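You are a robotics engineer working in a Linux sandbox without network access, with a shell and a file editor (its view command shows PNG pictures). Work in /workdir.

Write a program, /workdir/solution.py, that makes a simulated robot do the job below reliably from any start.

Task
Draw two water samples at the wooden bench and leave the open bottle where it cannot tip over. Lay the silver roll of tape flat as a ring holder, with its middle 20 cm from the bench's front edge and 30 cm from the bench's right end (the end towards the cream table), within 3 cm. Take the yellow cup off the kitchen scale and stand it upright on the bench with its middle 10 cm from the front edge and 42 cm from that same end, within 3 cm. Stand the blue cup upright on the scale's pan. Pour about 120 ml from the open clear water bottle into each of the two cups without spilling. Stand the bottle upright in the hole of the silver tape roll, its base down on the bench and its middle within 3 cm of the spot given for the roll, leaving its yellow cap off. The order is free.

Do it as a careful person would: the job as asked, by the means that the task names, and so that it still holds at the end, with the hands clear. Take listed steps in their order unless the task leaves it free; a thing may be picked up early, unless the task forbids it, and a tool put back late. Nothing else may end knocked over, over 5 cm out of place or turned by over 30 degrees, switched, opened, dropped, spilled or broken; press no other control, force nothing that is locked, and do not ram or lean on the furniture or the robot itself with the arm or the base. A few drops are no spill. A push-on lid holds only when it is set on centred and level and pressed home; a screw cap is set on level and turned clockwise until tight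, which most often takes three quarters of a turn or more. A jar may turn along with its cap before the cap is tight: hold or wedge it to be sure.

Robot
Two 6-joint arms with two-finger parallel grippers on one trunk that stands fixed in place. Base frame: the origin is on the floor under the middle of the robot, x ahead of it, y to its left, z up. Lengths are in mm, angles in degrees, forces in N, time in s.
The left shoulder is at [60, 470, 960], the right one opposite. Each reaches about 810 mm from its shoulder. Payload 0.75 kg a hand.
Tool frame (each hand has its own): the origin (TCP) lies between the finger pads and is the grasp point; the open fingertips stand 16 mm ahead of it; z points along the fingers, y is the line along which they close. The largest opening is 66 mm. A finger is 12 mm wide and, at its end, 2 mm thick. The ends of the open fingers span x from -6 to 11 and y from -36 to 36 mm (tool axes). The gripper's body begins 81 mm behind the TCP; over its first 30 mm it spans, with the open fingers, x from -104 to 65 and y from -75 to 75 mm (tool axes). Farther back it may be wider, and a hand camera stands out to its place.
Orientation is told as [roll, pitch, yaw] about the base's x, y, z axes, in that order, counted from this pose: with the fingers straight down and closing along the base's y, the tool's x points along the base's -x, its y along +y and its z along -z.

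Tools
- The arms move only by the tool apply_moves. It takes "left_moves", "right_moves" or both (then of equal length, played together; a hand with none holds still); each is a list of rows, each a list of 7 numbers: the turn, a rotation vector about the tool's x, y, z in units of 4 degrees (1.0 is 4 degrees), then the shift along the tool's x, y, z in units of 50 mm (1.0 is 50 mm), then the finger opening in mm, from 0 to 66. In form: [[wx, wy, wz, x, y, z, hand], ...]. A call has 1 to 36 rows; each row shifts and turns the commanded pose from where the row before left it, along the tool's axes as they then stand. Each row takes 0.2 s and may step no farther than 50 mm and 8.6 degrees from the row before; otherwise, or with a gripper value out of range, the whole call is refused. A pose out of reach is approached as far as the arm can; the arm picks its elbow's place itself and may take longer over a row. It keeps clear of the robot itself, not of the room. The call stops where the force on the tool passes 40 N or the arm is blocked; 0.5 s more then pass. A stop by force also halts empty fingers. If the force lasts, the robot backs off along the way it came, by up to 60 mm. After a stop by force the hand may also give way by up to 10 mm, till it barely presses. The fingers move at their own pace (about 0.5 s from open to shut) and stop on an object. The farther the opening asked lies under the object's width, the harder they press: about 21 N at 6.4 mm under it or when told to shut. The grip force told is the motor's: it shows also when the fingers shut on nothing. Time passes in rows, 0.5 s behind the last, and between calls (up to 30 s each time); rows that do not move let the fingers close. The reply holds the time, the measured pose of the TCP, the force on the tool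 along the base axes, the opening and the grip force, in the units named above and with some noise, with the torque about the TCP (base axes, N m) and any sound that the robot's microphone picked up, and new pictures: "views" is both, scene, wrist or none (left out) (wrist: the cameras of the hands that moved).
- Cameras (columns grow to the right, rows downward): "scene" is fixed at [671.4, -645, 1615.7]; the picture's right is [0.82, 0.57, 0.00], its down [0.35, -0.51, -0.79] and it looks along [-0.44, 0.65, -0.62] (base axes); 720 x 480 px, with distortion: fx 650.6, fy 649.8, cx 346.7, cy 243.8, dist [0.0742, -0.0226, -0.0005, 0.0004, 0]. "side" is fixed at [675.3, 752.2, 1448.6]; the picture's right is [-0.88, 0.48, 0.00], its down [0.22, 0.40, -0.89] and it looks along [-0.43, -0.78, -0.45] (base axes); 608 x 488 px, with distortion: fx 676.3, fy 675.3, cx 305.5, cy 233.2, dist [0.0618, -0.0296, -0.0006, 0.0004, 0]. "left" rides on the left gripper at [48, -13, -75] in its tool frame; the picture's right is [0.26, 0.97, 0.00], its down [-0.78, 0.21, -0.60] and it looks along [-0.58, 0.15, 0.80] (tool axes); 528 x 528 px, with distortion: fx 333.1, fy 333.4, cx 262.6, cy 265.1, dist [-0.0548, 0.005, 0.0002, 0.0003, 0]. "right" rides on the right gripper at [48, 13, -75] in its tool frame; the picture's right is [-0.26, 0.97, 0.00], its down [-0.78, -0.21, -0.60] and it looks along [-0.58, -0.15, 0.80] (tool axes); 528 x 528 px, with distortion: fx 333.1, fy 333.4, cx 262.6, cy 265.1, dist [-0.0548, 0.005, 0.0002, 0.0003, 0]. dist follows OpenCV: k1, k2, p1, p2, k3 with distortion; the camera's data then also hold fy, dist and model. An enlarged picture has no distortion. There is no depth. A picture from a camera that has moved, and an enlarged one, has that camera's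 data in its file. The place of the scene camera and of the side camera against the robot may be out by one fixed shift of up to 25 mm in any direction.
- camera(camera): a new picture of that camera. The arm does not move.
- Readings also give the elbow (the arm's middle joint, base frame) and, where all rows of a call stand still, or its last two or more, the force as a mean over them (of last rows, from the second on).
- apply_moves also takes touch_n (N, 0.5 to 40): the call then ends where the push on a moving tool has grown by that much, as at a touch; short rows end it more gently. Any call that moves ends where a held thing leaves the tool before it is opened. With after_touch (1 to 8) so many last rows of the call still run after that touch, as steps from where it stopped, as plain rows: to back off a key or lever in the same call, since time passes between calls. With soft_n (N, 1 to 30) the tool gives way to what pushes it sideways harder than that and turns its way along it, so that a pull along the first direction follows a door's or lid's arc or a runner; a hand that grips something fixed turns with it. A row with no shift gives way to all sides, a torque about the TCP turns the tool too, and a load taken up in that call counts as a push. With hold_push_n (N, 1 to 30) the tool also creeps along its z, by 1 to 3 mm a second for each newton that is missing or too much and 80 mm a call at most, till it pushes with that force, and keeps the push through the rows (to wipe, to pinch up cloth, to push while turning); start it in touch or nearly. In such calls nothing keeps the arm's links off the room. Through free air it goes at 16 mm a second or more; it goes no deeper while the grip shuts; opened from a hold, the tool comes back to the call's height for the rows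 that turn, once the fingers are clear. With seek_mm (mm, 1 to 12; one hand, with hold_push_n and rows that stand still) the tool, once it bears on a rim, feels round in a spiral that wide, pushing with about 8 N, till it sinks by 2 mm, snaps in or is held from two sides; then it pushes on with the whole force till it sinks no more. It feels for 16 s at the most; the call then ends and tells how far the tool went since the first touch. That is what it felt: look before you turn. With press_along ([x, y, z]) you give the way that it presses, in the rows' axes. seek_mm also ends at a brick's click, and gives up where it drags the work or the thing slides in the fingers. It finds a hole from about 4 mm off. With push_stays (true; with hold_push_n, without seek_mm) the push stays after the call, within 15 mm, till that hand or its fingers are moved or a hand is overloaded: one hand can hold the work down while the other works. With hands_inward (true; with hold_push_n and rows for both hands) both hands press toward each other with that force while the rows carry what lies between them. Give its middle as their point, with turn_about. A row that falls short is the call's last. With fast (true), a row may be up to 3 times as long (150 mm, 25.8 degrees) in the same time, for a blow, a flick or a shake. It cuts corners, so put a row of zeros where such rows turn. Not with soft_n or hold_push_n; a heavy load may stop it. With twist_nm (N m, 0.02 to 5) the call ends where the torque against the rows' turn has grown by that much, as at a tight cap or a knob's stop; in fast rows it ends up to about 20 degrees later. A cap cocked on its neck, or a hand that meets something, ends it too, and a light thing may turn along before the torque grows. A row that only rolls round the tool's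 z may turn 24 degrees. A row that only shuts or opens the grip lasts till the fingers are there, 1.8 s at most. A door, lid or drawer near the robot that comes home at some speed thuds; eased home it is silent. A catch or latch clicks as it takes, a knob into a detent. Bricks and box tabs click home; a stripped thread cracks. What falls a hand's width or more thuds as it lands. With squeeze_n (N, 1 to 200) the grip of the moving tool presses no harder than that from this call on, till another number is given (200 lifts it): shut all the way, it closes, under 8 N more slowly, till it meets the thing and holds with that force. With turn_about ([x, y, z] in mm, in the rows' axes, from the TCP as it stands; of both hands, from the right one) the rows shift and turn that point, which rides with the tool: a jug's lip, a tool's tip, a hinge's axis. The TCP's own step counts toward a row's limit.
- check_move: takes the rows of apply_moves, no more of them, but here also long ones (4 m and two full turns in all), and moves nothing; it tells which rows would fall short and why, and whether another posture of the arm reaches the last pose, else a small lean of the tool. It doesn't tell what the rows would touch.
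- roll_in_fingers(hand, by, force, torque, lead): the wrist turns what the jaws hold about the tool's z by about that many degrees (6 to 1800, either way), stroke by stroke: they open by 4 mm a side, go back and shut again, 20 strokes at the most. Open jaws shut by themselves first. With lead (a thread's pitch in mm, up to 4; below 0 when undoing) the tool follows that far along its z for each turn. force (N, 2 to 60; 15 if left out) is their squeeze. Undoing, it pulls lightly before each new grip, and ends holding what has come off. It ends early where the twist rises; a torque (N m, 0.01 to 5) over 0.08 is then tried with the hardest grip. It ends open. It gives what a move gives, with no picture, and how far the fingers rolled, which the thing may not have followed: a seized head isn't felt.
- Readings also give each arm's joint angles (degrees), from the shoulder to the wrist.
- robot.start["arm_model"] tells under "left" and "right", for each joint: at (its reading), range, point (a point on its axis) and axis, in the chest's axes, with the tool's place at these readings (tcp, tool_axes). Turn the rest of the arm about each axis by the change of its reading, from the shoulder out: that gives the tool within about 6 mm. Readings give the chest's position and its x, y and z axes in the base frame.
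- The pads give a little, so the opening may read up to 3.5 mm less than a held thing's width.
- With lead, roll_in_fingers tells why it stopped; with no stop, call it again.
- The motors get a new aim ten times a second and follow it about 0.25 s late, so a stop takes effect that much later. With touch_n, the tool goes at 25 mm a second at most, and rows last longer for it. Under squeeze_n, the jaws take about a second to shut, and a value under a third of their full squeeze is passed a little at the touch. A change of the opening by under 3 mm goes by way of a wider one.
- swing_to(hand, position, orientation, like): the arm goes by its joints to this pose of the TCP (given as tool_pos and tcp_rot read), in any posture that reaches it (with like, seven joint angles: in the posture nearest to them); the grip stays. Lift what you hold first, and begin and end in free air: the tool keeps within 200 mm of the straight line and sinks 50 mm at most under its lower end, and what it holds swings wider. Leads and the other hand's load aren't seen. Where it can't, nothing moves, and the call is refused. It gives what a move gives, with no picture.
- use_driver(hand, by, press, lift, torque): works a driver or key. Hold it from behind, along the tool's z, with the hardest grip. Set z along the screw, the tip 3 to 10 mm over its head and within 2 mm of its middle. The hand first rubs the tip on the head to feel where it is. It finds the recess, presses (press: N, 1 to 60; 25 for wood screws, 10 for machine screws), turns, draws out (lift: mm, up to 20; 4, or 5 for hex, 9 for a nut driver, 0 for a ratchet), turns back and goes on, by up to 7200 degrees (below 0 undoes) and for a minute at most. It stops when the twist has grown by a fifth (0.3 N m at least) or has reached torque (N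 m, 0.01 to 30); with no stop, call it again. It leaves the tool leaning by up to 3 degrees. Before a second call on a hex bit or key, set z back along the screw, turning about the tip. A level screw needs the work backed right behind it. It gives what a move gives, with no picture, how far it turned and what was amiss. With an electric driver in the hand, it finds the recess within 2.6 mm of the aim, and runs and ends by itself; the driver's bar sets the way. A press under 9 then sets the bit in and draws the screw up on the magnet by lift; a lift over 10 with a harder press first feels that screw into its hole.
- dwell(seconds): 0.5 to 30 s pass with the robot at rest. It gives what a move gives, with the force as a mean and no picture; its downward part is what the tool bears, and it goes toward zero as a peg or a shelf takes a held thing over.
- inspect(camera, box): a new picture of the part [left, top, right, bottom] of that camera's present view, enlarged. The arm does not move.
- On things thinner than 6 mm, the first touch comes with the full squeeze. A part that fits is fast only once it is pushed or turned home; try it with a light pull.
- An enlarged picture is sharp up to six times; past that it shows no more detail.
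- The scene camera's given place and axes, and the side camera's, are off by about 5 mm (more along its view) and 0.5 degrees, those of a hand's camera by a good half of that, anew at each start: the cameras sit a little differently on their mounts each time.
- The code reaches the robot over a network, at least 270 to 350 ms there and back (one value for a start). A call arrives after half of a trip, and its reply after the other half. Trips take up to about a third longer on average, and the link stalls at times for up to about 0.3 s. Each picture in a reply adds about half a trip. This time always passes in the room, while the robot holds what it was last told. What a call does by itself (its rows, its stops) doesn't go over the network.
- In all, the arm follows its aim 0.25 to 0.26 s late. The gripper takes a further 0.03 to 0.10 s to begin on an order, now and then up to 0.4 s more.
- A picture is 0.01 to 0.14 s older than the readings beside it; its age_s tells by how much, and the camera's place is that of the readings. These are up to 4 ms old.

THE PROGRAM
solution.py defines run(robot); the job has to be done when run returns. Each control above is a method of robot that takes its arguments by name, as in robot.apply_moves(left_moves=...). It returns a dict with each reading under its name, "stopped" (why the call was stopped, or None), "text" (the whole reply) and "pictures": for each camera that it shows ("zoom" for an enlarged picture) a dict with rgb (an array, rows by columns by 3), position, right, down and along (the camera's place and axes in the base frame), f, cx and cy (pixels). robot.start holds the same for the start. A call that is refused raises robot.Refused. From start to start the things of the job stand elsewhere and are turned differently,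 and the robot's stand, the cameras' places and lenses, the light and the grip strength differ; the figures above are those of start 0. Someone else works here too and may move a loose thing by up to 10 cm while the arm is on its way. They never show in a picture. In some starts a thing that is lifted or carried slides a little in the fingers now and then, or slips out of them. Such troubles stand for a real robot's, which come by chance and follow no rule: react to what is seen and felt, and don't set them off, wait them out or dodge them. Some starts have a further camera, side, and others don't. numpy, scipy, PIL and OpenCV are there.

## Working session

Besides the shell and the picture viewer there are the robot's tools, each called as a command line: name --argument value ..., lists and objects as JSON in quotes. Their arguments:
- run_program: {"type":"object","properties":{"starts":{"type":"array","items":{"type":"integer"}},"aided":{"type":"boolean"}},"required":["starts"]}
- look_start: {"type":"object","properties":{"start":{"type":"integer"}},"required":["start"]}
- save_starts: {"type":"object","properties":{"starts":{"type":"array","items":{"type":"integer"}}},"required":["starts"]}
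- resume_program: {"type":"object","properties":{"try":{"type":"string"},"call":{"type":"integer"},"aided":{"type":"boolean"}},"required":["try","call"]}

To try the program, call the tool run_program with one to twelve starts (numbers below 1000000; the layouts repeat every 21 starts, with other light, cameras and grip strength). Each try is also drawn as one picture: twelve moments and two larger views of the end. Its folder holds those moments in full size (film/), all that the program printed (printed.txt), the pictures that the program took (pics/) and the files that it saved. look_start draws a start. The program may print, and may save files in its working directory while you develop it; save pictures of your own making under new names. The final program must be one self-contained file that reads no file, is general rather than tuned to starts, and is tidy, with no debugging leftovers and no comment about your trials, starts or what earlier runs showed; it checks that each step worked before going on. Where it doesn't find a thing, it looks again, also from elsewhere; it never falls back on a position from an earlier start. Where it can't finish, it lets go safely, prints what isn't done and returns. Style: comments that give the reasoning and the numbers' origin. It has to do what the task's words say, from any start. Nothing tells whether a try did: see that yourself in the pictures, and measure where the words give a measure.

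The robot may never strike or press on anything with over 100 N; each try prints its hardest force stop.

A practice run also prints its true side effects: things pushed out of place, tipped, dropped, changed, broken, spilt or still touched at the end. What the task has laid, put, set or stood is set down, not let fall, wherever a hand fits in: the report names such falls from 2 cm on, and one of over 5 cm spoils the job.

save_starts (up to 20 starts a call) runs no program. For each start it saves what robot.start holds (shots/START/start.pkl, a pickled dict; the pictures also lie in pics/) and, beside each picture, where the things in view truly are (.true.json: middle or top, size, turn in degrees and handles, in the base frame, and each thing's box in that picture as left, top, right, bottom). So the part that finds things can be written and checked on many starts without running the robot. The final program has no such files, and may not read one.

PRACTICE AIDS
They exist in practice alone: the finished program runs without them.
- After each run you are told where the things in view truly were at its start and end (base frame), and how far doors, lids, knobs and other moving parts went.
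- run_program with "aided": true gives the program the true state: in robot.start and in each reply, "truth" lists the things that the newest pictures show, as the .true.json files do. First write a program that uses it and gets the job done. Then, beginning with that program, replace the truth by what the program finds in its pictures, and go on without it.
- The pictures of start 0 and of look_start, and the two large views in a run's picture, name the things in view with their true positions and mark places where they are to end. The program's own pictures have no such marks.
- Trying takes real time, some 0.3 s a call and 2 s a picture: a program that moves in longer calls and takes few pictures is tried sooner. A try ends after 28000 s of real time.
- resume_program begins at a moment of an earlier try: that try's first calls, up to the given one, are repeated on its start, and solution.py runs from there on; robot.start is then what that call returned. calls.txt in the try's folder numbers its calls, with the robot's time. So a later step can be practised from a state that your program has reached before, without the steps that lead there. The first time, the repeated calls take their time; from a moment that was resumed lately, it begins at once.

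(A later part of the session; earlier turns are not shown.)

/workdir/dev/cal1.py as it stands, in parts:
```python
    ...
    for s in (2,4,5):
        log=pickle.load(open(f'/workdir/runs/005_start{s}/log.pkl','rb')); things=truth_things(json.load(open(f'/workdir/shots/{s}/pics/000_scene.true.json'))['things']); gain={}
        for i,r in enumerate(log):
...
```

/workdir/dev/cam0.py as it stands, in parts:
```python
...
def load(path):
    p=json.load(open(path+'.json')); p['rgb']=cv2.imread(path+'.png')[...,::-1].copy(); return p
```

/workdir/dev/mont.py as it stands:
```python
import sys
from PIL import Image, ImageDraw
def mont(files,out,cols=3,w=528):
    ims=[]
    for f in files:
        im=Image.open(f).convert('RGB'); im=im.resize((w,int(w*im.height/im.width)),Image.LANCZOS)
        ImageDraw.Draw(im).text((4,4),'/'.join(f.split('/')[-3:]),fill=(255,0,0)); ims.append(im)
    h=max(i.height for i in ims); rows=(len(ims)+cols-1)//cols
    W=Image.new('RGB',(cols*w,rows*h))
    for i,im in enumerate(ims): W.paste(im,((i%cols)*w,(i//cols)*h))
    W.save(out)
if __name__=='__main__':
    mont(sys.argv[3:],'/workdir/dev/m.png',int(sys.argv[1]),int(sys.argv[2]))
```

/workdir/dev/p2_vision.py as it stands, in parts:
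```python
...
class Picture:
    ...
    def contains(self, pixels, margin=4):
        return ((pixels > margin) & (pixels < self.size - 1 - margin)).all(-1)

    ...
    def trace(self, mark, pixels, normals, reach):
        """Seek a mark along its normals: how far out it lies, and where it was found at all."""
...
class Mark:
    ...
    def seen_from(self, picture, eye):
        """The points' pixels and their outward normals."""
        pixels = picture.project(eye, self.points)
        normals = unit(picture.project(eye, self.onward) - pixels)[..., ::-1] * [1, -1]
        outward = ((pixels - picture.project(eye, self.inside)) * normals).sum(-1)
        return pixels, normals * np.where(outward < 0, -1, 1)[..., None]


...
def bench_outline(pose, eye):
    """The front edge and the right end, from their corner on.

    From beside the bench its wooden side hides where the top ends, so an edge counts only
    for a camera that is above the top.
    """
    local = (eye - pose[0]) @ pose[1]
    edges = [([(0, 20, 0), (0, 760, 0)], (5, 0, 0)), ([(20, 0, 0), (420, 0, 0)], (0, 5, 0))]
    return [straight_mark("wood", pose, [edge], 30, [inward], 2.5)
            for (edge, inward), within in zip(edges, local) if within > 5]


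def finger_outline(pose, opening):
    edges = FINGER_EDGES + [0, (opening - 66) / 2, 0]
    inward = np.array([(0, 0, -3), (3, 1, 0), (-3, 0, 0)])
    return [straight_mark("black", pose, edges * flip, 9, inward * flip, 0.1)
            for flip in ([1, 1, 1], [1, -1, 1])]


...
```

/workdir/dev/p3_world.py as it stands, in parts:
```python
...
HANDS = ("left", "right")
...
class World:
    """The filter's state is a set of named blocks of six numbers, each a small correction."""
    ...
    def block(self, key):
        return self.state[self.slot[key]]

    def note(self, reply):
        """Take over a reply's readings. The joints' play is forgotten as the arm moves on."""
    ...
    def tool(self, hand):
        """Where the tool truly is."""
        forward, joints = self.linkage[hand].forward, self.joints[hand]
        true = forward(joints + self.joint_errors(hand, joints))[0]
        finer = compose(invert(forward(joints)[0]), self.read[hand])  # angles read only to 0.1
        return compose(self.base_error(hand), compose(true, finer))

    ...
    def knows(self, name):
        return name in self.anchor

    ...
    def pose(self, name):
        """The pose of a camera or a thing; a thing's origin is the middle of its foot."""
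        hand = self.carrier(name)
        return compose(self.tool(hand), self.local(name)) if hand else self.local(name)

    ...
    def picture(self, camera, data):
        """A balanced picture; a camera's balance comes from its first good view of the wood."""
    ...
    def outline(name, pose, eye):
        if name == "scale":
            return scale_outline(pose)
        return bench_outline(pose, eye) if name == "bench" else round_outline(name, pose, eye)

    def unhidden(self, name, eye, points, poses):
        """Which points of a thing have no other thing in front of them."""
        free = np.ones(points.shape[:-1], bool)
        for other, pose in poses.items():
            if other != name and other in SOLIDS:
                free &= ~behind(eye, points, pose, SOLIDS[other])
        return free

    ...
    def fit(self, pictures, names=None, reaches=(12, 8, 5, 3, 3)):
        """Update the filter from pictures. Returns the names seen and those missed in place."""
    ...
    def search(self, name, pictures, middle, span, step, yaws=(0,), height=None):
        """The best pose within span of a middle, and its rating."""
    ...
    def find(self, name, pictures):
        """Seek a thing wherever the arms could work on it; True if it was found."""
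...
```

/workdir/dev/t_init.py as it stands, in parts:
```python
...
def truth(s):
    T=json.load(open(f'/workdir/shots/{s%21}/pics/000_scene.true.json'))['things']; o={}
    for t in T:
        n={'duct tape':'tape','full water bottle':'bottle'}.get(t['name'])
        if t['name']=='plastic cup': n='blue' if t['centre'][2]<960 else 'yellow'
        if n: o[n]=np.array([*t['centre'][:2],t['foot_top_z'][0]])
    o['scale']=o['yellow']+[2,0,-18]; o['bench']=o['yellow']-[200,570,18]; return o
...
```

```bash
cd /workdir; cat dev/p3_world.py; cat dev/t_init.py
```

```text
# ---------------------------------------------------------------------------------------------
# What is where: one Kalman filter over the arms' errors, the cameras' errors and the things
# ---------------------------------------------------------------------------------------------
HANDS = ("left", "right")
JOINT_PLAY = 0.15       # degrees that constant joint offsets leave unexplained
STANDING = np.array([1, 1, 0, 0, 0, 0.0])   # a round thing on a level support has two freedoms
IN_FINGERS = np.array([3, 3, 3, 2.5, 2.5, 2.5])


def camera_pose(data):
    u, _, v = np.linalg.svd(np.array([data["right"], data["down"], data["along"]], float).T)
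    return np.array(data["position"], float), u @ v


def read_pose(reply, hand):
    axes = Rotation.from_euler("xyz", reply[hand + "_tcp_rot"], degrees=True).as_matrix()
    return np.array(reply[hand + "_tool_pos"], float), axes @ FINGERS_DOWN


class World:
    """The filter's state is a set of named blocks of six numbers, each a small correction."""

    def __init__(self, start):
        self.state, self.cov, self.slot = np.zeros(0), np.zeros((0, 0)), {}
        self.linkage = {hand: Linkage(start, hand) for hand in HANDS}
        self.joints, self.read, self.opening = {}, {}, {}
        self.anchor = {}    # the pose that each block of a camera or a thing corrects
        self.holder = {}    # the hand that a thing is in; its anchor is then in that hand's axes
        self.load = {hand: 0.0 for hand in HANDS}
        self.balance = {}
        for camera, data in start["pictures"].items():
            if camera in HANDS:
                self.anchor[camera] = compose(invert(read_pose(start, camera)), camera_pose(data))
                self.reset(camera, [2.5] * 3 + [0.25] * 3)
                self.reset((camera, "offsets"), [1.5, 2, 2, 3, 2.5, 3])
                self.reset((camera, "play"), [JOINT_PLAY] * 6)
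                self.reset((camera, "give"), [0, 0.3, 0.3, 0.7, 0.7, 0.7])  # degrees per N m
                self.reset((camera, "base"), [1.5] * 3 + [0.15] * 3)
            else:
                self.anchor[camera] = camera_pose(data)
                self.reset(camera, [13] * 3 + [0.4] * 3)
        self.note(start)

    def reset(self, key, spread):
        """Start a block anew, at zero and with this uncertainty."""
        if key not in self.slot:
            self.slot[key] = np.arange(len(self.state), len(self.state) + 6)
            self.state, self.cov = np.pad(self.state, (0, 6)), np.pad(self.cov, (0, 6))
        self.state[self.slot[key]] = 0
        self.cov[self.slot[key]] = self.cov[:, self.slot[key]] = 0
        self.loosen(key, spread)

    def loosen(self, key, spread):
        self.cov[self.slot[key], self.slot[key]] += np.square(spread)

    def block(self, key):
        return self.state[self.slot[key]]

    def note(self, reply):
        """Take over a reply's readings. The joints' play is forgotten as the arm moves on."""
        for hand in HANDS:
            joints = np.array(reply[hand + "_joint angles"])[Linkage.JOINTS]
            kept = math.exp(-norm(joints - self.joints.get(hand, joints)) / 40)
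            play = self.slot[hand, "play"]
            self.state[play] *= kept
            self.cov[play] *= kept
            self.cov[:, play] *= kept
            self.loosen((hand, "play"), JOINT_PLAY * math.sqrt(1 - kept * kept))
            self.joints[hand], self.read[hand] = joints, read_pose(reply, hand)
            self.opening[hand] = reply[hand + "_opening"]

    # ----- poses -----------------------------------------------------------------------------

    def joint_errors(self, hand, joints):
        """True minus read angles: offsets, play, and the give under the held weight."""
        (place, _), points, axes = self.linkage[hand].forward(joints)
        weight = -9.81e-6 * self.load[hand] * UP    # times a lever in mm this gives N m
        torque = (np.cross(place - points, weight) * axes).sum(1)
        return (self.block((hand, "offsets")) + self.block((hand, "play"))
                + self.block((hand, "give")) * torque)

    def base_error(self, hand):
        shoulder = self.linkage[hand].shoulder, np.eye(3)
        return compose(nudge(shoulder, self.block((hand, "base"))), invert(shoulder))

    def tool(self, hand):
        """Where the tool truly is."""
        forward, joints = self.linkage[hand].forward, self.joints[hand]
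        true = forward(joints + self.joint_errors(hand, joints))[0]
        finer = compose(invert(forward(joints)[0]), self.read[hand])  # angles read only to 0.1
        return compose(self.base_error(hand), compose(true, finer))

    def joints_for(self, hand, pose):
        """The joint readings at which the tool truly has this pose; None if out of reach."""
        joints = self.linkage[hand].inverse(compose(invert(self.base_error(hand)), pose))
        return None if joints is None else joints - self.joint_errors(hand, joints)

    def knows(self, name):
        return name in self.anchor

    def carrier(self, name):
        return name if name in HANDS else self.holder.get(name)

    def local(self, name):
        return nudge(self.anchor[name], self.block(name))

    def pose(self, name):
        """The pose of a camera or a thing; a thing's origin is the middle of its foot."""
        hand = self.carrier(name)
        return compose(self.tool(hand), self.local(name)) if hand else self.local(name)

    def put(self, name, pose, spread):
        self.holder.pop(name, None)
        self.anchor[name] = pose
        self.reset(name, spread)

    def stand(self, name, place, spread):
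        """Note a round thing as standing upright at a place, on the bench or on the scale."""
        self.put(name, (self.on_support(place), np.eye(3)), STANDING * spread)

    def take(self, name, hand):
        self.put(name, compose(invert(self.tool(hand)), self.pose(name)), IN_FINGERS)
        self.holder[name] = hand

    def on_support(self, places):
        """These places with the height of what lies under them."""
        places = np.array(places, float)
        height = np.full(places.shape[:-1], BENCH_Z)
        if self.knows("scale"):
            middle, axes = self.pose("scale")
            local = (places[..., :2] - middle[:2]) @ axes[:2, :2]
            height += SCALE_H * (abs(local) < SCALE_HALF).all(-1)
        return np.concatenate([places[..., :2], height[..., None]], -1)

    def spot(self, name, local):
        """A place given in the bench's or the scale's own axes."""
        return self.on_support(compose(self.pose(name), (np.r_[local, 0], np.eye(3)))[0])

    def sensitivity(self, pose_of, name):
        """How a pose shifts and turns with each number of the state (6 rows)."""
        hand = self.carrier(name)
        keys = [name] + [(hand, part) for part in ("offsets", "play", "give", "base") if hand]
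        before, rows = pose_of(name), np.zeros((6, len(self.state)))
        for i in np.concatenate([self.slot[key] for key in keys]):
            if self.cov[i, i] > 0:
                self.state[i] += 0.01
                after = pose_of(name)
                self.state[i] -= 0.01
                skew = after[1] @ before[1].T
                spin = np.degrees([skew[2, 1], skew[0, 2], skew[1, 0]])
                rows[:, i] = np.r_[after[0] - before[0], spin] / 0.01
        return rows

    # ----- pictures --------------------------------------------------------------------------

    def picture(self, camera, data):
        """A balanced picture; a camera's balance comes from its first good view of the wood."""
        if camera not in self.balance:
            raw = Picture(camera, data, np.ones(3))
            x, y = np.meshgrid(np.arange(250, 800, 8), np.arange(-500, 500, 8))
            pixels = raw.project(self.pose(camera), np.stack([x, y, 0 * x + BENCH_Z], -1))
            rgb = raw.sample(pixels)[raw.contains(pixels)]
            rgb = rgb[(rgb[:, 0] > 80) & (abs(rgb[:, 0] / (rgb[:, 2] + 1) - 1.52) < 0.35)]
            if len(rgb) < 300:
                return raw
            self.balance[camera] = WOOD / np.median(rgb, 0)
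        return Picture(camera, data, self.balance[camera])

    @staticmethod
    def outline(name, pose, eye):
        if name == "scale":
            return scale_outline(pose)
        return bench_outline(pose, eye) if name == "bench" else round_outline(name, pose, eye)

    def unhidden(self, name, eye, points, poses):
        """Which points of a thing have no other thing in front of them."""
        free = np.ones(points.shape[:-1], bool)
        for other, pose in poses.items():
            if other != name and other in SOLIDS:
                free &= ~behind(eye, points, pose, SOLIDS[other])
        return free

    def poses(self):
        return {name: self.pose(name) for name in LOOSE + ("scale", "bench") if self.knows(name)}

    def aim_camera(self, picture):
        """Search the turns of a camera that is still far off for the one that fits the things."""
        eye, poses = self.pose(picture.camera), self.poses()
        rows = self.sensitivity(self.pose, picture.camera)
        cov = rows @ self.cov @ rows.T
        distance = min([norm(poses[name][0] - eye[0]) for name in LOOSE if name in poses] or [500])
        doubt = math.sqrt(np.trace(cov[3:, 3:]) / 3
                          + np.trace(cov[:3, :3]) / 3 * math.degrees(1 / distance) ** 2)
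        focal = picture.focal[0]
        if math.radians(doubt) * focal < 4:
            return None
        span = math.radians(min(3 * doubt, 10)) * focal
        shifts = np.array(list(itertools.product(np.arange(-span, span, 3), repeat=2)))[:, None]
        best = 8, None      # fewer fitting points than this is chance
        for roll in np.linspace(-2, 2, 7) * math.sqrt(np.trace(cov[3:, 3:]) / 3):
            rolled, score = (eye[0], eye[1] @ about_z(roll)), np.zeros(len(shifts))
            for name in set(LOOSE) & set(poses) - set(self.holder):
                for mark in self.outline(name, poses[name], eye[0]):
                    if mark.colour:
                        pixels, normals = mark.seen_from(picture, rolled)
                        score += picture.agreement(mark, pixels + shifts, normals, 4).sum(1)
            if score.max() > best[0]:
                du, dv = np.degrees(shifts[score.argmax(), 0] / focal)
                best = score.max(), rolled[1] @ turn([dv, -du, 0])
        return None if best[1] is None else (rows[3:], turn_between(eye[1], best[1]))

    def measure(self, picture, names, reach):
        """Trace the outlines in a picture: per name the offsets, their sensitivity and noise."""
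        eye, poses = self.pose(picture.camera), self.poses()
        eye_rows = self.sensitivity(self.pose, picture.camera)
        for name in names:
            if name == "fingers":
                if picture.camera not in HANDS or picture.camera in self.holder.values():
                    continue
                pose = self.tool(picture.camera)
                rows = self.sensitivity(self.tool, picture.camera)
                marks = finger_outline(pose, self.opening[picture.camera])
            else:
                pose, rows = poses[name], self.sensitivity(self.pose, name)
                marks = self.outline(name, pose, eye[0])
            for mark in marks:
                pixels, normals = mark.seen_from(picture, eye)
                shown = picture.contains(pixels)
                if name != "fingers":
                    shown &= self.unhidden(name, eye[0], mark.points, poses)
                if not shown.any():
                    continue
                points, pixels, normals = mark.points[shown], pixels[shown], normals[shown]
                offsets, found = picture.trace(mark, pixels, normals, reach)
                covered = likeness("black", picture.sample((pixels - 2 * normals)[None]))[0] > 0.5
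                pull = np.stack([((picture.project(eye, points + 0.1 * e) - pixels) * normals)
                                 .sum(1) / 0.1 for e in np.eye(3)], 1)
                slope = (np.c_[pull, np.radians(np.cross(points - pose[0], pull))] @ rows
                         - np.c_[pull, np.radians(np.cross(points - eye[0], pull))] @ eye_rows)
                # Neighbouring points err alike, so each counts for less than its own scatter.
                noise = 1.5 * np.hypot(0.4, mark.slack * norm(pull))
                yield name, offsets[found], slope[found], noise[found], (found | ~covered).sum()

    def solve(self, pictures, names, reaches):
        """The best state for these pictures, its covariance, and per name (fitting, expected).

        The filter itself is left as it was.
        """
        prior = self.state.copy()
        for rows, wanted in filter(None, map(self.aim_camera, pictures)):
            self.state += self.cov @ rows.T @ np.linalg.solve(
                rows @ self.cov @ rows.T + 0.01 * np.eye(3), wanted)
        cov, tally = self.cov, {}
        for reach in reaches:
            parts = [part for picture in pictures for part in self.measure(picture, names, reach)]
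            if not parts:
                break
            offsets, slope, noise = (np.concatenate([p[i] for p in parts]) for i in (1, 2, 3))
            wanted, left = offsets + slope @ (self.state - prior), offsets
            for _ in range(3):      # reweighting: points far from the rest are other edges
                weight = 1 / (noise ** 2 * (1 + (left / np.maximum(noise, reach / 4)) ** 2))
                info = slope.T @ (slope * weight[:, None])
                cov = self.cov @ np.linalg.inv(np.eye(len(prior)) + info @ self.cov)
                step = cov @ slope.T @ (weight * wanted)
                left = wanted - slope @ step
            self.state = prior + step
            tally = {name: np.zeros(2) for name in names}
            for name, offsets, _, noise, expected in parts:
                tally[name] += (abs(offsets) < 2 * noise).sum(), expected
        best, self.state = self.state, prior
        return best, (cov + cov.T) / 2, tally

    def fit(self, pictures, names=None, reaches=(12, 8, 5, 3, 3)):
        """Update the filter from pictures. Returns the names seen and those missed in place."""
        names = list(names or self.poses())
        missed = []
        while names:
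            state, cov, tally = self.solve(pictures, names, reaches)
            share = {name: fitting / expected for name, (fitting, expected) in tally.items()
                     if expected >= 12}
            worst = min(share, key=share.get, default=None)
            if worst is None or share[worst] > 0.4:
                self.state, self.cov = state, cov
                return [name for name in share if tally[name][0] >= 16], missed
            names.remove(worst)     # it is not where it was, and must not drag the rest along
            missed.append(worst)
        return [], missed

    def rate(self, name, pictures, places, axes, step):
        """For many places on a grid, the share of a thing's outline that the pictures show."""
        poses, scores = self.poses(), []
        for picture in pictures:
            eye = self.pose(picture.camera)
            reach = max(2.5, 0.7 * step * picture.focal[0] / norm(places.mean(0) - eye[0]))
            fits = []
            for mark in self.outline(name, (places, axes), eye[0]):
                if mark.colour:
                    fit = picture.agreement(mark, *mark.seen_from(picture, eye), reach)
                    fits.append(fit * self.unhidden(name, eye[0], mark.points, poses))
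            scores.append(np.concatenate(fits, -1).mean(-1) if fits else np.zeros(len(places)))
        return (np.max(scores, 0) + np.mean(scores, 0)) / 2

    def search(self, name, pictures, middle, span, step, yaws=(0,), height=None):
        """The best pose within span of a middle, and its rating."""
        x, y = (np.arange(-s, s + 1, step) + m for m, s in zip(middle, np.broadcast_to(span, 2)))
        places = self.on_support(np.array(list(itertools.product(x, y))))
        if height is not None:
            places[:, 2] = height
        best = -1, None
        for yaw in yaws:
            score = self.rate(name, pictures, places, about_z(yaw), step)
            if score.max() > best[0]:
                best = score.max(), (places[score.argmax()], about_z(yaw))
        return best

    def find(self, name, pictures):
        """Seek a thing wherever the arms could work on it; True if it was found."""
        spread = 30 if len(self.poses()) == 0 else 12
        if name == "bench":
            score, pose = self.search(name, pictures, (270, -500), 160, 8, range(-12, 13, 4))
            spread, enough = [spread, spread, 0, 0, 0, 3], 0.25
        elif name == "scale":       # the task says that the yellow cup starts on it
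            if not self.knows("yellow"):
                return False
            score, pose = self.search(name, pictures, self.pose("yellow")[0], 80, 6,
                                      range(-90, 91, 6), BENCH_Z)
            spread, enough = [spread, spread, 0, 0, 0, 4], 0.3
        else:
            height = BENCH_Z + SCALE_H if name == "yellow" and not self.knows("scale") else None
            score, pose = self.search(name, pictures, (450, -50), (260, 400), 6, height=height)
            spread, enough = STANDING * spread, 0.3
        if score > enough:
            self.put(name, pose, spread)
        return score > enough


import sys,pickle,json,time
exec(open('p1_geom.py').read()+open('p2_vision.py').read()+open('p3_world.py').read())
np.set_printoptions(precision=1,suppress=True,linewidth=200)
def truth(s):
    T=json.load(open(f'/workdir/shots/{s%21}/pics/000_scene.true.json'))['things']; o={}
    for t in T:
        n={'duct tape':'tape','full water bottle':'bottle'}.get(t['name'])
        if t['name']=='plastic cup': n='blue' if t['centre'][2]<960 else 'yellow'
        if n: o[n]=np.array([*t['centre'][:2],t['foot_top_z'][0]])
    o['scale']=o['yellow']+[2,0,-18]; o['bench']=o['yellow']-[200,570,18]; return o
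if __name__=='__main__':
  for s in range(int(sys.argv[1]),int(sys.argv[2])):
    st=pickle.load(open(f'/workdir/shots/{s}/start.pkl','rb')); T=truth(s); t0=time.time()
    for cam in('scene','side'):
        w=World(st); pic=w.picture(cam,st['pictures'][cam]); o=[]
        for n in('yellow','blue','tape','bottle'):
            sc,p=w.search(n,[pic],(450,-50),(260,400),6,height=918 if n=='yellow' else None); e=norm(p[0]-T[n]); o.append(f"{n} {sc:.2f} {e:3.0f}"+('!' if e>45 else ' '))
            if sc>.3: w.put(n,p,STANDING)
        if w.knows('yellow'):
            sc,p=w.search('scale',[pic],w.pose('yellow')[0],80,6,range(-90,91,6),900); e=norm(p[0]-T['scale']); o.append(f"scale {sc:.2f} {e:3.0f} y{heading(p[1][:,0]):.0f}"+('!' if e>45 else ' '))
        print(s,cam[:2],' '.join(o),f'{time.time()-t0:.0f}s')
```

```bash
cd /workdir; python3 dev/mont.py 2 720 start0/pics/000_scene.png start0/pics/000_side.png start0/pics/000_left.png start0/pics/000_right.png; cat solution.py; cat dev/lib0.py | head -80; ls runs/005_start2 | head -30; cat runs/005_start2/calls.txt | head -20
```

```text
import numpy as np, pickle, time
from scipy.spatial.transform import Rotation as Rot
R0=np.diag([-1.,1,-1])
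def rpy2R(r): return Rot.from_euler('xyz',r,degrees=True).as_matrix()@R0
def R2rpy(R): return Rot.from_matrix(R@R0.T).as_euler('xyz',degrees=True)
def aim(yaw,down,roll=0):
    return Rot.from_euler('ZYZ',[yaw,90+down,roll],degrees=True).as_matrix()
def rx(a): return Rot.from_euler('x',a,degrees=True).as_matrix()
def ry(a): return Rot.from_euler('y',a,degrees=True).as_matrix()
def rz(a): return Rot.from_euler('z',a,degrees=True).as_matrix()
L1=np.hypot(300,60); A1=np.degrees(np.arctan2(60,300)); L2=300.; L3=200.
SH={'left':np.array([60,470,960.]),'right':np.array([60,-470,960.])}
SG={'left':-1,'right':1}
def fk(h,q):
    s=SG[h]; R=rz(s*q[0]); p=SH[h]+R@ry(q[1]+A1)@[0,0,L1]
    R=R@ry(q[1]+q[3]); p=p+R@[0,0,L2]
    R=R@rz(s*q[4])@ry(q[5])@rz(s*q[6])
    return p+R@[0,0,L3],R
def ik(h,p,R,flip=False):
    s=SG[h]; w=p-R[:,2]*L3-SH[h]; q1=np.degrees(np.arctan2(w[1],w[0])); r=np.hypot(w[0],w[1]); d=np.linalg.norm(w)
    if d>L1+L2: return None
    a=np.degrees(np.arctan2(r,w[2])-np.arccos((L1**2+d*d-L2**2)/(2*L1*d)))
    e=180-np.degrees(np.arccos((L1**2+L2**2-d*d)/(2*L1*L2)))
    M=(rz(q1)@ry(a+e)).T@R
    a5,a6,a7=Rot.from_matrix(M).as_euler('ZYZ',degrees=True)
    if (abs(a5)>90)!=flip: a5,a6,a7=a5+180,-a6,a7+180
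    wr=lambda x:(x+180)%360-180
    return np.array([s*q1,a-A1,0,e+A1,s*wr(a5),a6,s*wr(a7)])
def pose(r,h): return np.array(r[h+'_tool_pos']),rpy2R(r[h+'_tcp_rot'])
def rows_between(p0,R0_,p1,R1,grip,step=25,turn=5):
    w=Rot.from_matrix(R0_.T@R1).as_rotvec(degrees=True)
    n=int(max(1,np.ceil(np.linalg.norm(p1-p0)/step),np.ceil(np.linalg.norm(w)/turn)))
    out=[];R=R0_
    for i in range(n):
        out.append([*(w/n/4),*(R.T@(p1-p0)/n/50),grip]); R=R@Rot.from_rotvec(w/n,degrees=True).as_matrix()
    return [[float(x) for x in r] for r in out]
np.set_printoptions(precision=1,suppress=True)
def run(robot):
    st=robot.start
    T={t['name']+str(int(t.get('centre',[0,0,0])[2])):t for t in st['truth']}
    y=np.array(T['plastic cup968']['centre']); o=np.array([y[0]-498,y[1]-120,0])
    log=[]
    def swing(h,p,R,pic=True):
        p=np.array(p,float); q=ik(h,p,R)
        try: r=robot.swing_to(hand=h,position=p.tolist(),orientation=R2rpy(R).tolist(),like=q.tolist())
        except robot.Refused as e: print('refused',h,p,q,e); return
        if pic:
            r=dict(r,pictures=robot.camera(camera=h)['pictures']); r['hand']=h; r['cmd']=(p,R); log.append(r)
        r['stopped'] and print(h,p,q,r['stopped'])
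    def rad(h,p,d,dy=0,roll=0):
        p=np.array(p,float)+o; v=p-SH[h]
        return p,aim(np.degrees(np.arctan2(v[1],v[0]))+dy,d,roll)
    for a in [([330,-280,1180],90,20),([340,-260,1120],80,10),([340,-200,1200],90),([400,-150,1200],75,15),([400,-150,1200],75,15,60),([400,-150,1200],75,15,-60),
              ([330,-200,1100],60,20),([350,-200,1060],40,15),([380,-170,1040],15,10),([380,-170,1060],10,0,-80),([380,-170,1060],10,0,-40),([400,-140,1030],10,0)]:
        swing('right',*rad('right',*a))
    swing('right',*rad('right',[420,-150,1200],10,0),pic=False)
    for a in [([300,250,1200],90),([340,250,1120],75),([380,230,1100],70),([380,230,1100],70,0,50),([380,230,1100],70,0,-50),([300,260,1060],50),([290,240,1020],30),([380,270,1020],20),([400,180,1180],60,-10)]:
        swing('left',*rad('left',*a))
    for c in ('scene','side'):
        p=st['pictures'][c]
        for tgt,rr in (([450,-30,950],230),([420,-150,1200],200)):
            v=np.array(tgt)+o-p['position']; z=v@p['along']; u=p['cx']+p['f']*(v@p['right'])/z; w=p['cy']+p['f']*(v@p['down'])/z; k=rr*p['f']/z
            H,W=p['rgb'].shape[:2]
            b=[max(0,u-k),max(0,w-k),min(W,u+k),min(H,w+k)]
            if b[2]-b[0]>20 and b[3]-b[1]>20:
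                r=robot.inspect(camera=c,box=[int(x) for x in b]); r['hand']=c; log.append(r)
    pickle.dump(log,open('log.pkl','wb'))
import numpy as np, pickle, time
from scipy.spatial.transform import Rotation as Rot
R0=np.diag([-1.,1,-1])
def rpy2R(r): return Rot.from_euler('xyz',r,degrees=True).as_matrix()@R0
def R2rpy(R): return Rot.from_matrix(R@R0.T).as_euler('xyz',degrees=True)
def aim(yaw,down,roll=0):
    return Rot.from_euler('ZYZ',[yaw,90+down,roll],degrees=True).as_matrix()
def rx(a): return Rot.from_euler('x',a,degrees=True).as_matrix()
def ry(a): return Rot.from_euler('y',a,degrees=True).as_matrix()
def rz(a): return Rot.from_euler('z',a,degrees=True).as_matrix()
L1=np.hypot(300,60); A1=np.degrees(np.arctan2(60,300)); L2=300.; L3=200.
SH={'left':np.array([60,470,960.]),'right':np.array([60,-470,960.])}
SG={'left':-1,'right':1}
def fk(h,q):
    s=SG[h]; R=rz(s*q[0]); p=SH[h]+R@ry(q[1]+A1)@[0,0,L1]
    R=R@ry(q[1]+q[3]); p=p+R@[0,0,L2]
    R=R@rz(s*q[4])@ry(q[5])@rz(s*q[6])
    return p+R@[0,0,L3],R
def ik(h,p,R,flip=False):
    s=SG[h]; w=p-R[:,2]*L3-SH[h]; q1=np.degrees(np.arctan2(w[1],w[0])); r=np.hypot(w[0],w[1]); d=np.linalg.norm(w)
    if d>L1+L2: return None
    a=np.degrees(np.arctan2(r,w[2])-np.arccos((L1**2+d*d-L2**2)/(2*L1*d)))
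    e=180-np.degrees(np.arccos((L1**2+L2**2-d*d)/(2*L1*L2)))
    M=(rz(q1)@ry(a+e)).T@R
    a5,a6,a7=Rot.from_matrix(M).as_euler('ZYZ',degrees=True)
    if (abs(a5)>90)!=flip: a5,a6,a7=a5+180,-a6,a7+180
    wr=lambda x:(x+180)%360-180
    return np.array([s*q1,a-A1,0,e+A1,s*wr(a5),a6,s*wr(a7)])
def pose(r,h): return np.array(r[h+'_tool_pos']),rpy2R(r[h+'_tcp_rot'])
def rows_between(p0,R0_,p1,R1,grip,step=25,turn=5):
    w=Rot.from_matrix(R0_.T@R1).as_rotvec(degrees=True)
    n=int(max(1,np.ceil(np.linalg.norm(p1-p0)/step),np.ceil(np.linalg.norm(w)/turn)))
    out=[];R=R0_
    for i in range(n):
        out.append([*(w/n/4),*(R.T@(p1-p0)/n/50),grip]); R=R@Rot.from_rotvec(w/n,degrees=True).as_matrix()
    return [[float(x) for x in r] for r in out]
calls.txt
film
film.png
log.pkl
pics
printed.txt
solution.py
1 1.8 s swing_to
2 2.2 s camera
3 3.8 s swing_to
4 4.1 s camera
5 6.0 s swing_to
6 6.4 s camera
7 7.9 s swing_to
8 8.2 s camera
9 10.2 s swing_to
10 10.5 s camera
11 13.2 s swing_to
12 13.6 s camera
13 15.8 s swing_to
14 16.1 s camera
15 17.9 s swing_to
16 18.2 s camera
17 21.2 s swing_to
18 21.5 s camera
19 24.4 s swing_to
20 24.7 s camera
```

View /workdir/dev/m.png

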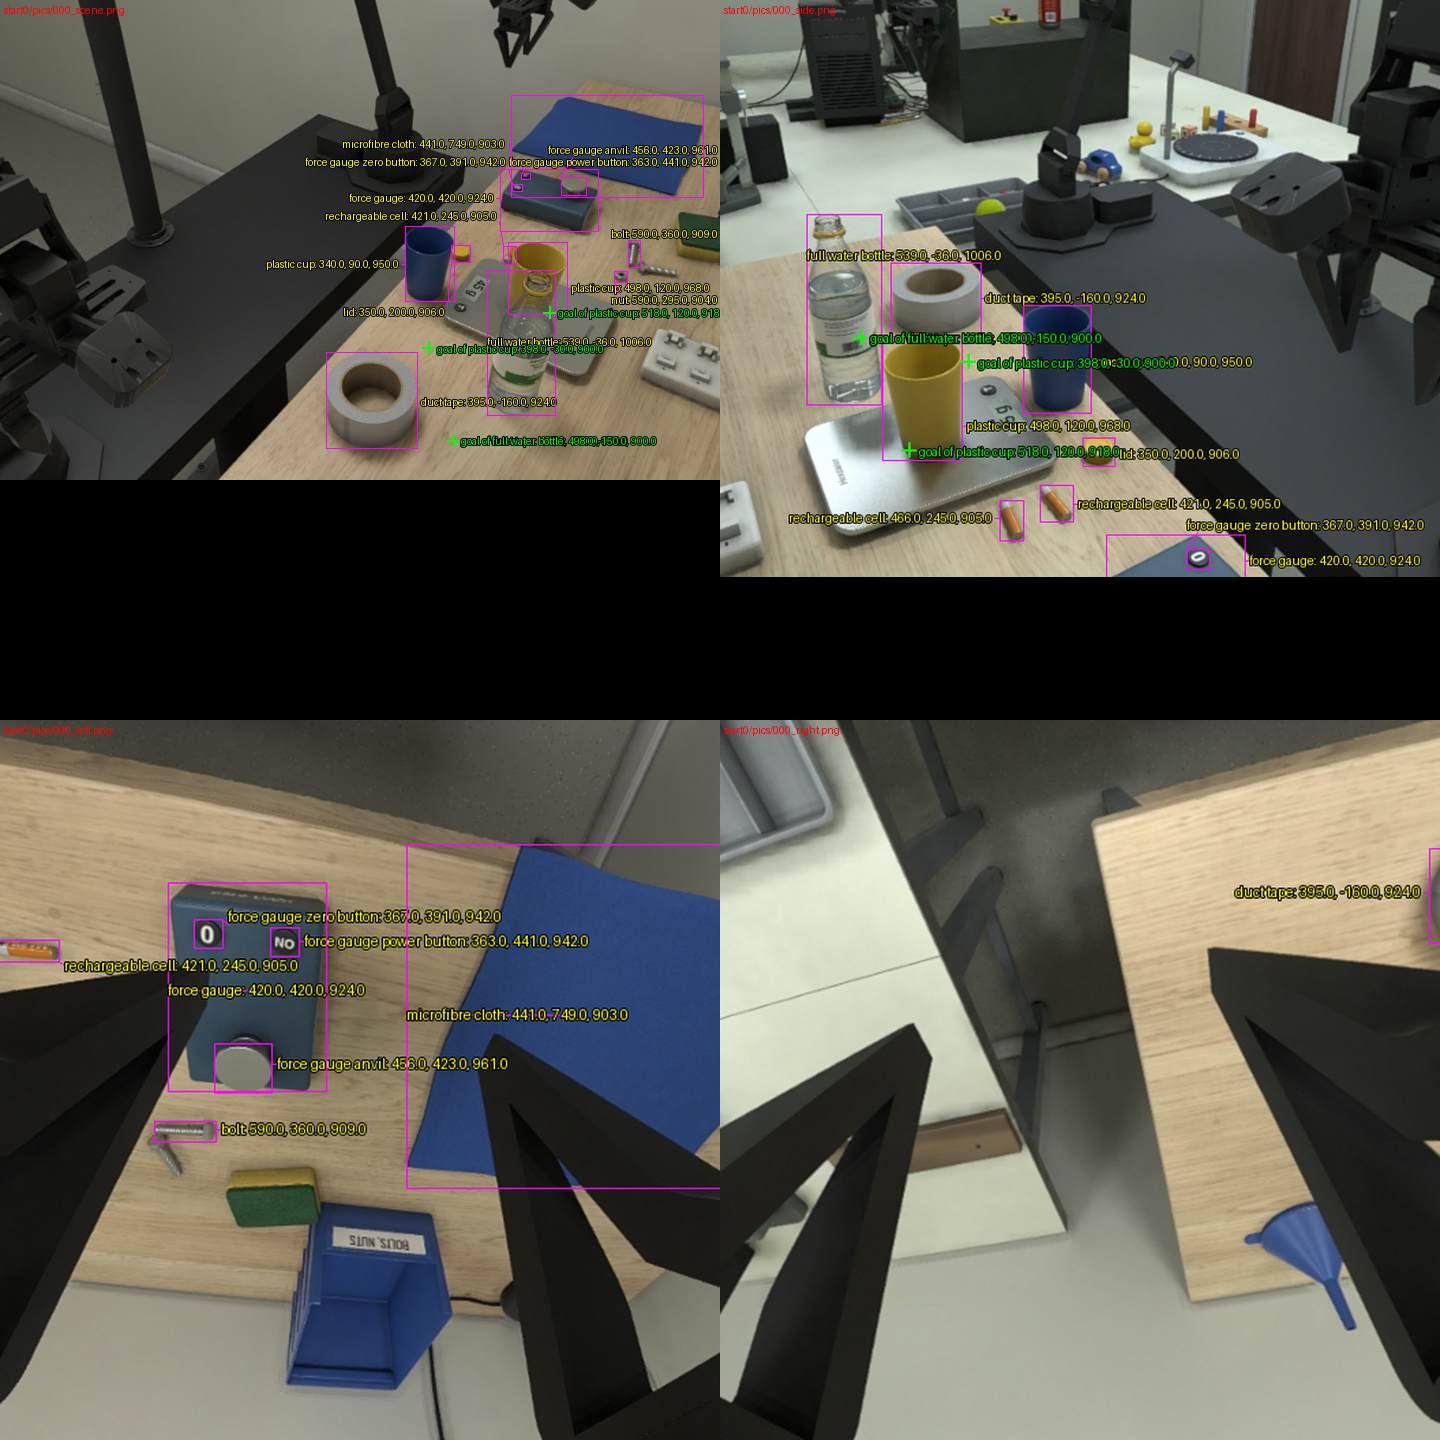

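```bash
cd /workdir/dev; rm -f o_*.png; cat > dbg.py <<'E'
def overlay(w,pic,names=None,scale=1):
    img=np.clip(pic.rgb,0,255).astype(np.uint8)[...,::-1].copy()
    if scale!=1: img=cv2.resize(img,None,fx=scale,fy=scale,interpolation=cv2.INTER_CUBIC)
    eye,poses=w.pose(pic.camera),w.poses()
    marks=[(n,m) for n in (names or poses) for m in w.outline(n,poses[n],eye[0])]
    if pic.camera in HANDS: marks+=[('fingers',m) for m in finger_outline(w.tool(pic.camera),w.opening[pic.camera])]
    for n,m in marks:
        px,nr=m.seen_from(pic,eye)
        ok=pic.contains(px)
        if n!='fingers': ok&=w.unhidden(n,eye[0],m.points,poses)
        if not ok.any(): continue
        off,f=pic.trace(m,px[ok],nr[ok],3)
        for p,g in zip(px[ok],f):
            cv2.circle(img,tuple(int(round(((v+.5)*scale-.5)*16)) for v in p),22,(0,255,0) if g else (255,0,255),-1,cv2.LINE_AA,4)
    return img
E
cat > t_fit.py <<'E'
import sys,pickle,json,time
exec(open('t_init.py').read().split("if __name__")[0]+open('dbg.py').read())
s=int(sys.argv[1])
st=pickle.load(open(f'/workdir/shots/{s}/start.pkl','rb')); T=truth(s)
log=pickle.load(open(f'/workdir/runs/005_start{s}/log.pkl','rb'))
w=World(st); t0=time.time()
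pics=[w.picture(c,d) for c,d in st['pictures'].items()]
fixed=[p for p in pics if p.camera not in HANDS]
def rep(tag): print(tag,f'{time.time()-t0:.1f}s',' '.join(f"{n}{(w.pose(n)[0]-T[n])[:2]}" for n in w.poses()))
for n in('yellow','scale','blue','tape','bottle'):
    print(n,w.find(n,fixed),end=' ')
rep('\ninit')
print(w.fit(fixed)); rep('fixed')
for p in pics:
    if p.camera in HANDS: print(w.fit([p],['fingers']),w.block(p.camera))
for p in fixed: cv2.imwrite(f'o_{p.camera}.png',overlay(w,p))
for i,r in enumerate(log):
    c=r['hand']
    if c in HANDS: w.note(r); p=w.picture(c,r['pictures'][c])
    else: p=w.picture(c,r['pictures']['zoom'])
    res=w.fit([p])
    if c=='right' and not w.knows('bench'): print('bench',w.find('bench',[p]))
    rep(f'{i} {c} {res}')
    cv2.imwrite(f'o_{i:02d}.png',overlay(w,p))
for h in HANDS: print(h,w.block(h),w.block((h,'offsets')))
E
python3 t_fit.py 2
```

```text
yellow True scale True blue True tape True bottle False 
init 11.6s tape[-1. 12.] yellow[ 0. 16.] blue[-4. 16.] scale[-4. 14.]
(['tape', 'yellow', 'blue', 'scale'], [])
fixed 12.5s tape[-1.4 10.6] yellow[-0.6 11.2] blue[-0.9 11.2] scale[-0.5 11.1]
(['fingers'], []) [ 0.7 -0.5  2.4 -0.   0.3 -0.1]
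(['fingers'], []) [ 0.9 -2.2 -0.1 -0.2  0.   0.3]Traceback (most recent call last):
  File "/workdir/dev/t_fit.py", line 22, in <module>
    if c=='right' and not w.knows('bench'): print('bench',w.find('bench',[p]))
                                                          ~~~~~~^^^^^^^^^^^^^
  File "<string>", line 746, in find
  File "<string>", line 737, in search
  File "<string>", line 722, in rate
  File "<string>", line 599, in outline
  File "<string>", line 402, in bench_outline
ValueError: The truth value of an array with more than one element is ambiguous. Use a.any() or a.all()
```

```bash
cd /workdir/dev; python3 - <<'E'
s=open('p2_vision.py').read()
s=s.replace("local = (eye - pose[0]) @ pose[1]\n    edges = [([(0, 20","local = (eye - pose[0].reshape(-1, 3).min(0)) @ pose[1]\n    edges = [([(0, 20")
open('p2_vision.py','w').write(s)
s=open('t_fit.py').read()
s=s.replace("    rep(f'{i} {c} {res}')","    if not w.knows('bottle'): print('bottle',w.search('bottle',[p],(450,-50),(260,400),6)[0],w.find('bottle',[p]))\n    rep(f'{i} {c} {res}')")
open('t_fit.py','w').write(s)
E
python3 t_fit.py 2
```

```text
yellow True scale True blue True tape True bottle False 
init 12.0s tape[-1. 12.] yellow[ 0. 16.] blue[-4. 16.] scale[-4. 14.]
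(['tape', 'yellow', 'blue', 'scale'], [])
fixed 12.7s tape[-1.4 10.6] yellow[-0.6 11.2] blue[-0.9 11.2] scale[-0.5 11.1]
(['fingers'], []) [ 0.7 -0.5  2.4 -0.   0.3 -0.1]
(['fingers'], []) [ 0.9 -2.2 -0.1 -0.2  0.   0.3]
bench True
bottle 0.44299006 True
0 right (['tape', 'yellow'], []) 18.3s tape[-2.  5.] yellow[-1.1  6.2] blue[-1.5  6.1] bottle[-1.  5.] scale[-1.1  5.9] bench[-2.  2.]
1 right (['tape', 'bottle', 'bench'], []) 19.0s tape[-3.8  2.7] yellow[-3.1  3.4] blue[-3.4  3.4] bottle[-3.   3.2] scale[-3.   3.2] bench[-2.   4.2]
2 right (['tape', 'yellow', 'bottle', 'bench'], []) 19.6s tape[-6.2  1.4] yellow[-5.4  2.3] blue[-5.7  2.2] bottle[-5.1  2.3] scale[-5.3  1.9] bench[-2.   3.5]
3 right (['tape', 'yellow', 'blue', 'bottle'], []) 20.1s tape[-4.8 -0.2] yellow[-4.5  0.4] blue[-4.9 -0.3] bottle[-3.8  0.9] scale[-4.5 -0.2] bench[-5.2  1.7]
4 right (['tape', 'yellow', 'bottle'], []) 20.5s tape[-5.5 -0.4] yellow[-5.1  0.2] blue[-5.6 -0.5] bottle[-4.5  0.6] scale[-5.1 -0.5] bench[-5.6  1.3]
5 right (['tape', 'yellow', 'blue', 'bottle', 'scale'], []) 21.1s tape[-5.5 -0.8] yellow[-5.2 -0.4] blue[-5.6 -1.1] bottle[-4.7  0.1] scale[-5.  -0.9] bench[-4.9  0.6]
6 right (['tape', 'yellow', 'bottle', 'scale'], []) 21.6s tape[-6.  -0.9] yellow[-5.7 -0.6] blue[-6.  -1.4] bottle[-5.4 -0.1] scale[-5.6 -1.3] bench[-5.4  0.8]
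7 right (['tape', 'yellow', 'blue', 'bottle', 'scale'], []) 22.2s tape[-6.2 -0.4] yellow[-5.9 -0.2] blue[-6.2 -1.2] bottle[-5.7  0.2] scale[-5.8 -1.1] bench[-5.5  1.4]
8 right (['yellow', 'bottle', 'scale'], []) 22.8s tape[-6.1 -0.5] yellow[-5.9 -0.4] blue[-6.2 -1.3] bottle[-5.8  0. ] scale[-5.8 -1.2] bench[-5.4  1.4]
9 right (['yellow', 'blue', 'bottle', 'scale'], []) 23.4s tape[-6.4 -0.4] yellow[-6.2 -0.4] blue[-6.4 -1.3] bottle[-6.2  0. ] scale[-6.1 -1.2] bench[-5.7  1.5]
10 right (['yellow', 'bottle', 'scale'], []) 23.9s tape[-6.5 -0.3] yellow[-6.3 -0.5] blue[-6.4 -1.3] bottle[-6.3  0. ] scale[-6.1 -1.2] bench[-5.7  1.5]
11 right (['yellow', 'bottle'], []) 24.5s tape[-6.5 -0.2] yellow[-6.3 -0.3] blue[-6.5 -1.2] bottle[-6.4  0.1] scale[-6.2 -1.1] bench[-5.8  1.7]
12 left (['tape', 'yellow', 'bottle', 'scale', 'bench'], []) 25.5s tape[-5.2 -0.9] yellow[-4.2 -1.1] blue[-4.4 -1.6] bottle[-4.7 -1. ] scale[-4.  -1.7] bench[-4.9  1.4]
13 left (['yellow', 'bottle', 'scale'], []) 26.1s tape[-4.3 -1.3] yellow[-2.4 -1.7] blue[-2.7 -1.6] bottle[-3.4 -1.8] scale[-2.2 -2.3] bench[-4.5  1.4]
14 left (['yellow', 'bottle', 'scale'], []) 26.6s tape[-3.5 -1.7] yellow[-1.  -2.3] blue[-1.4 -1.8] bottle[-2.3 -2.6] scale[-0.7 -2.8] bench[-4.1  1.3]
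15 left (['tape', 'yellow', 'scale', 'bench'], []) 27.2s tape[-3.5 -1.7] yellow[-0.9 -2.3] blue[-1.3 -1.7] bottle[-2.2 -2.6] scale[-0.6 -2.7] bench[-4.9  1.6]
16 left (['yellow', 'scale'], []) 27.7s tape[-3.3 -1.7] yellow[-0.5 -2.4] blue[-0.9 -1.6] bottle[-1.9 -2.8] scale[-0.2 -2.7] bench[-4.9  1.7]
17 left (['tape', 'yellow', 'blue', 'bottle', 'scale'], []) 28.3s tape[-2.9 -0.9] yellow[ 0.2 -1.7] blue[-0.2 -0.7] bottle[-1.4 -2.2] scale[ 0.5 -2. ] bench[-4.8  2.5]
18 left (['yellow', 'blue', 'bottle', 'scale'], []) 28.8s tape[-4.  -0.8] yellow[-1.8 -1.3] blue[-2.1 -0.9] bottle[-2.9 -1.6] scale[-1.5 -1.7] bench[-5.1  2.4]
19 left ([], ['bottle', 'scale', 'yellow']) 30.2s tape[-4.  -0.7] yellow[-1.9 -1.2] blue[-2.2 -0.8] bottle[-3.  -1.4] scale[-1.6 -1.5] bench[-5.   2.5]
20 left (['tape', 'yellow', 'bottle', 'scale', 'bench'], []) 30.8s tape[-4.1 -0.4] yellow[-2.1 -0.8] blue[-2.3 -0.5] bottle[-3.2 -1.2] scale[-1.8 -1.2] bench[-5.   2.8]
21 scene (['tape', 'yellow', 'bottle', 'scale', 'bench'], []) 31.5s tape[-4.  -0.4] yellow[-2.1 -0.7] blue[-2.4 -0.4] bottle[-3.1 -1.2] scale[-1.8 -1.1] bench[-4.8  2.7]
22 scene (['tape', 'bench'], []) 31.8s tape[-4.  -0.4] yellow[-2.1 -0.7] blue[-2.4 -0.4] bottle[-3.1 -1.1] scale[-1.8 -1.1] bench[-4.8  2.6]
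23 side (['tape', 'yellow', 'blue', 'bottle', 'scale', 'bench'], []) 32.3s tape[-4.1 -0.5] yellow[-2.1 -0.8] blue[-2.4 -0.4] bottle[-3.2 -1.2] scale[-1.8 -1.1] bench[-4.9  2.6]
24 side (['tape', 'yellow', 'blue', 'bottle', 'scale'], []) 32.7s tape[-4.1 -0.5] yellow[-2.1 -0.8] blue[-2.4 -0.4] bottle[-3.2 -1.2] scale[-1.8 -1.1] bench[-5.   2.6]
left [ 1.1 -2.5  0.1 -0.3 -0.1  0.2] [ 1.7 -0.7  0.9 -2.8 -2.2  1.4]
right [ 0.7 -0.4  2.4 -0.   0.4 -0. ] [ 0.8  0.4 -0.4 -3.   2.1 -4.2]
```

```bash
cd /workdir; python3 dev/mont.py 3 528 dev/o_00.png dev/o_01.png dev/o_07.png dev/o_08.png dev/o_11.png dev/o_14.png dev/o_19.png dev/o_21.png dev/o_23.png
```

```text
(no output)
```

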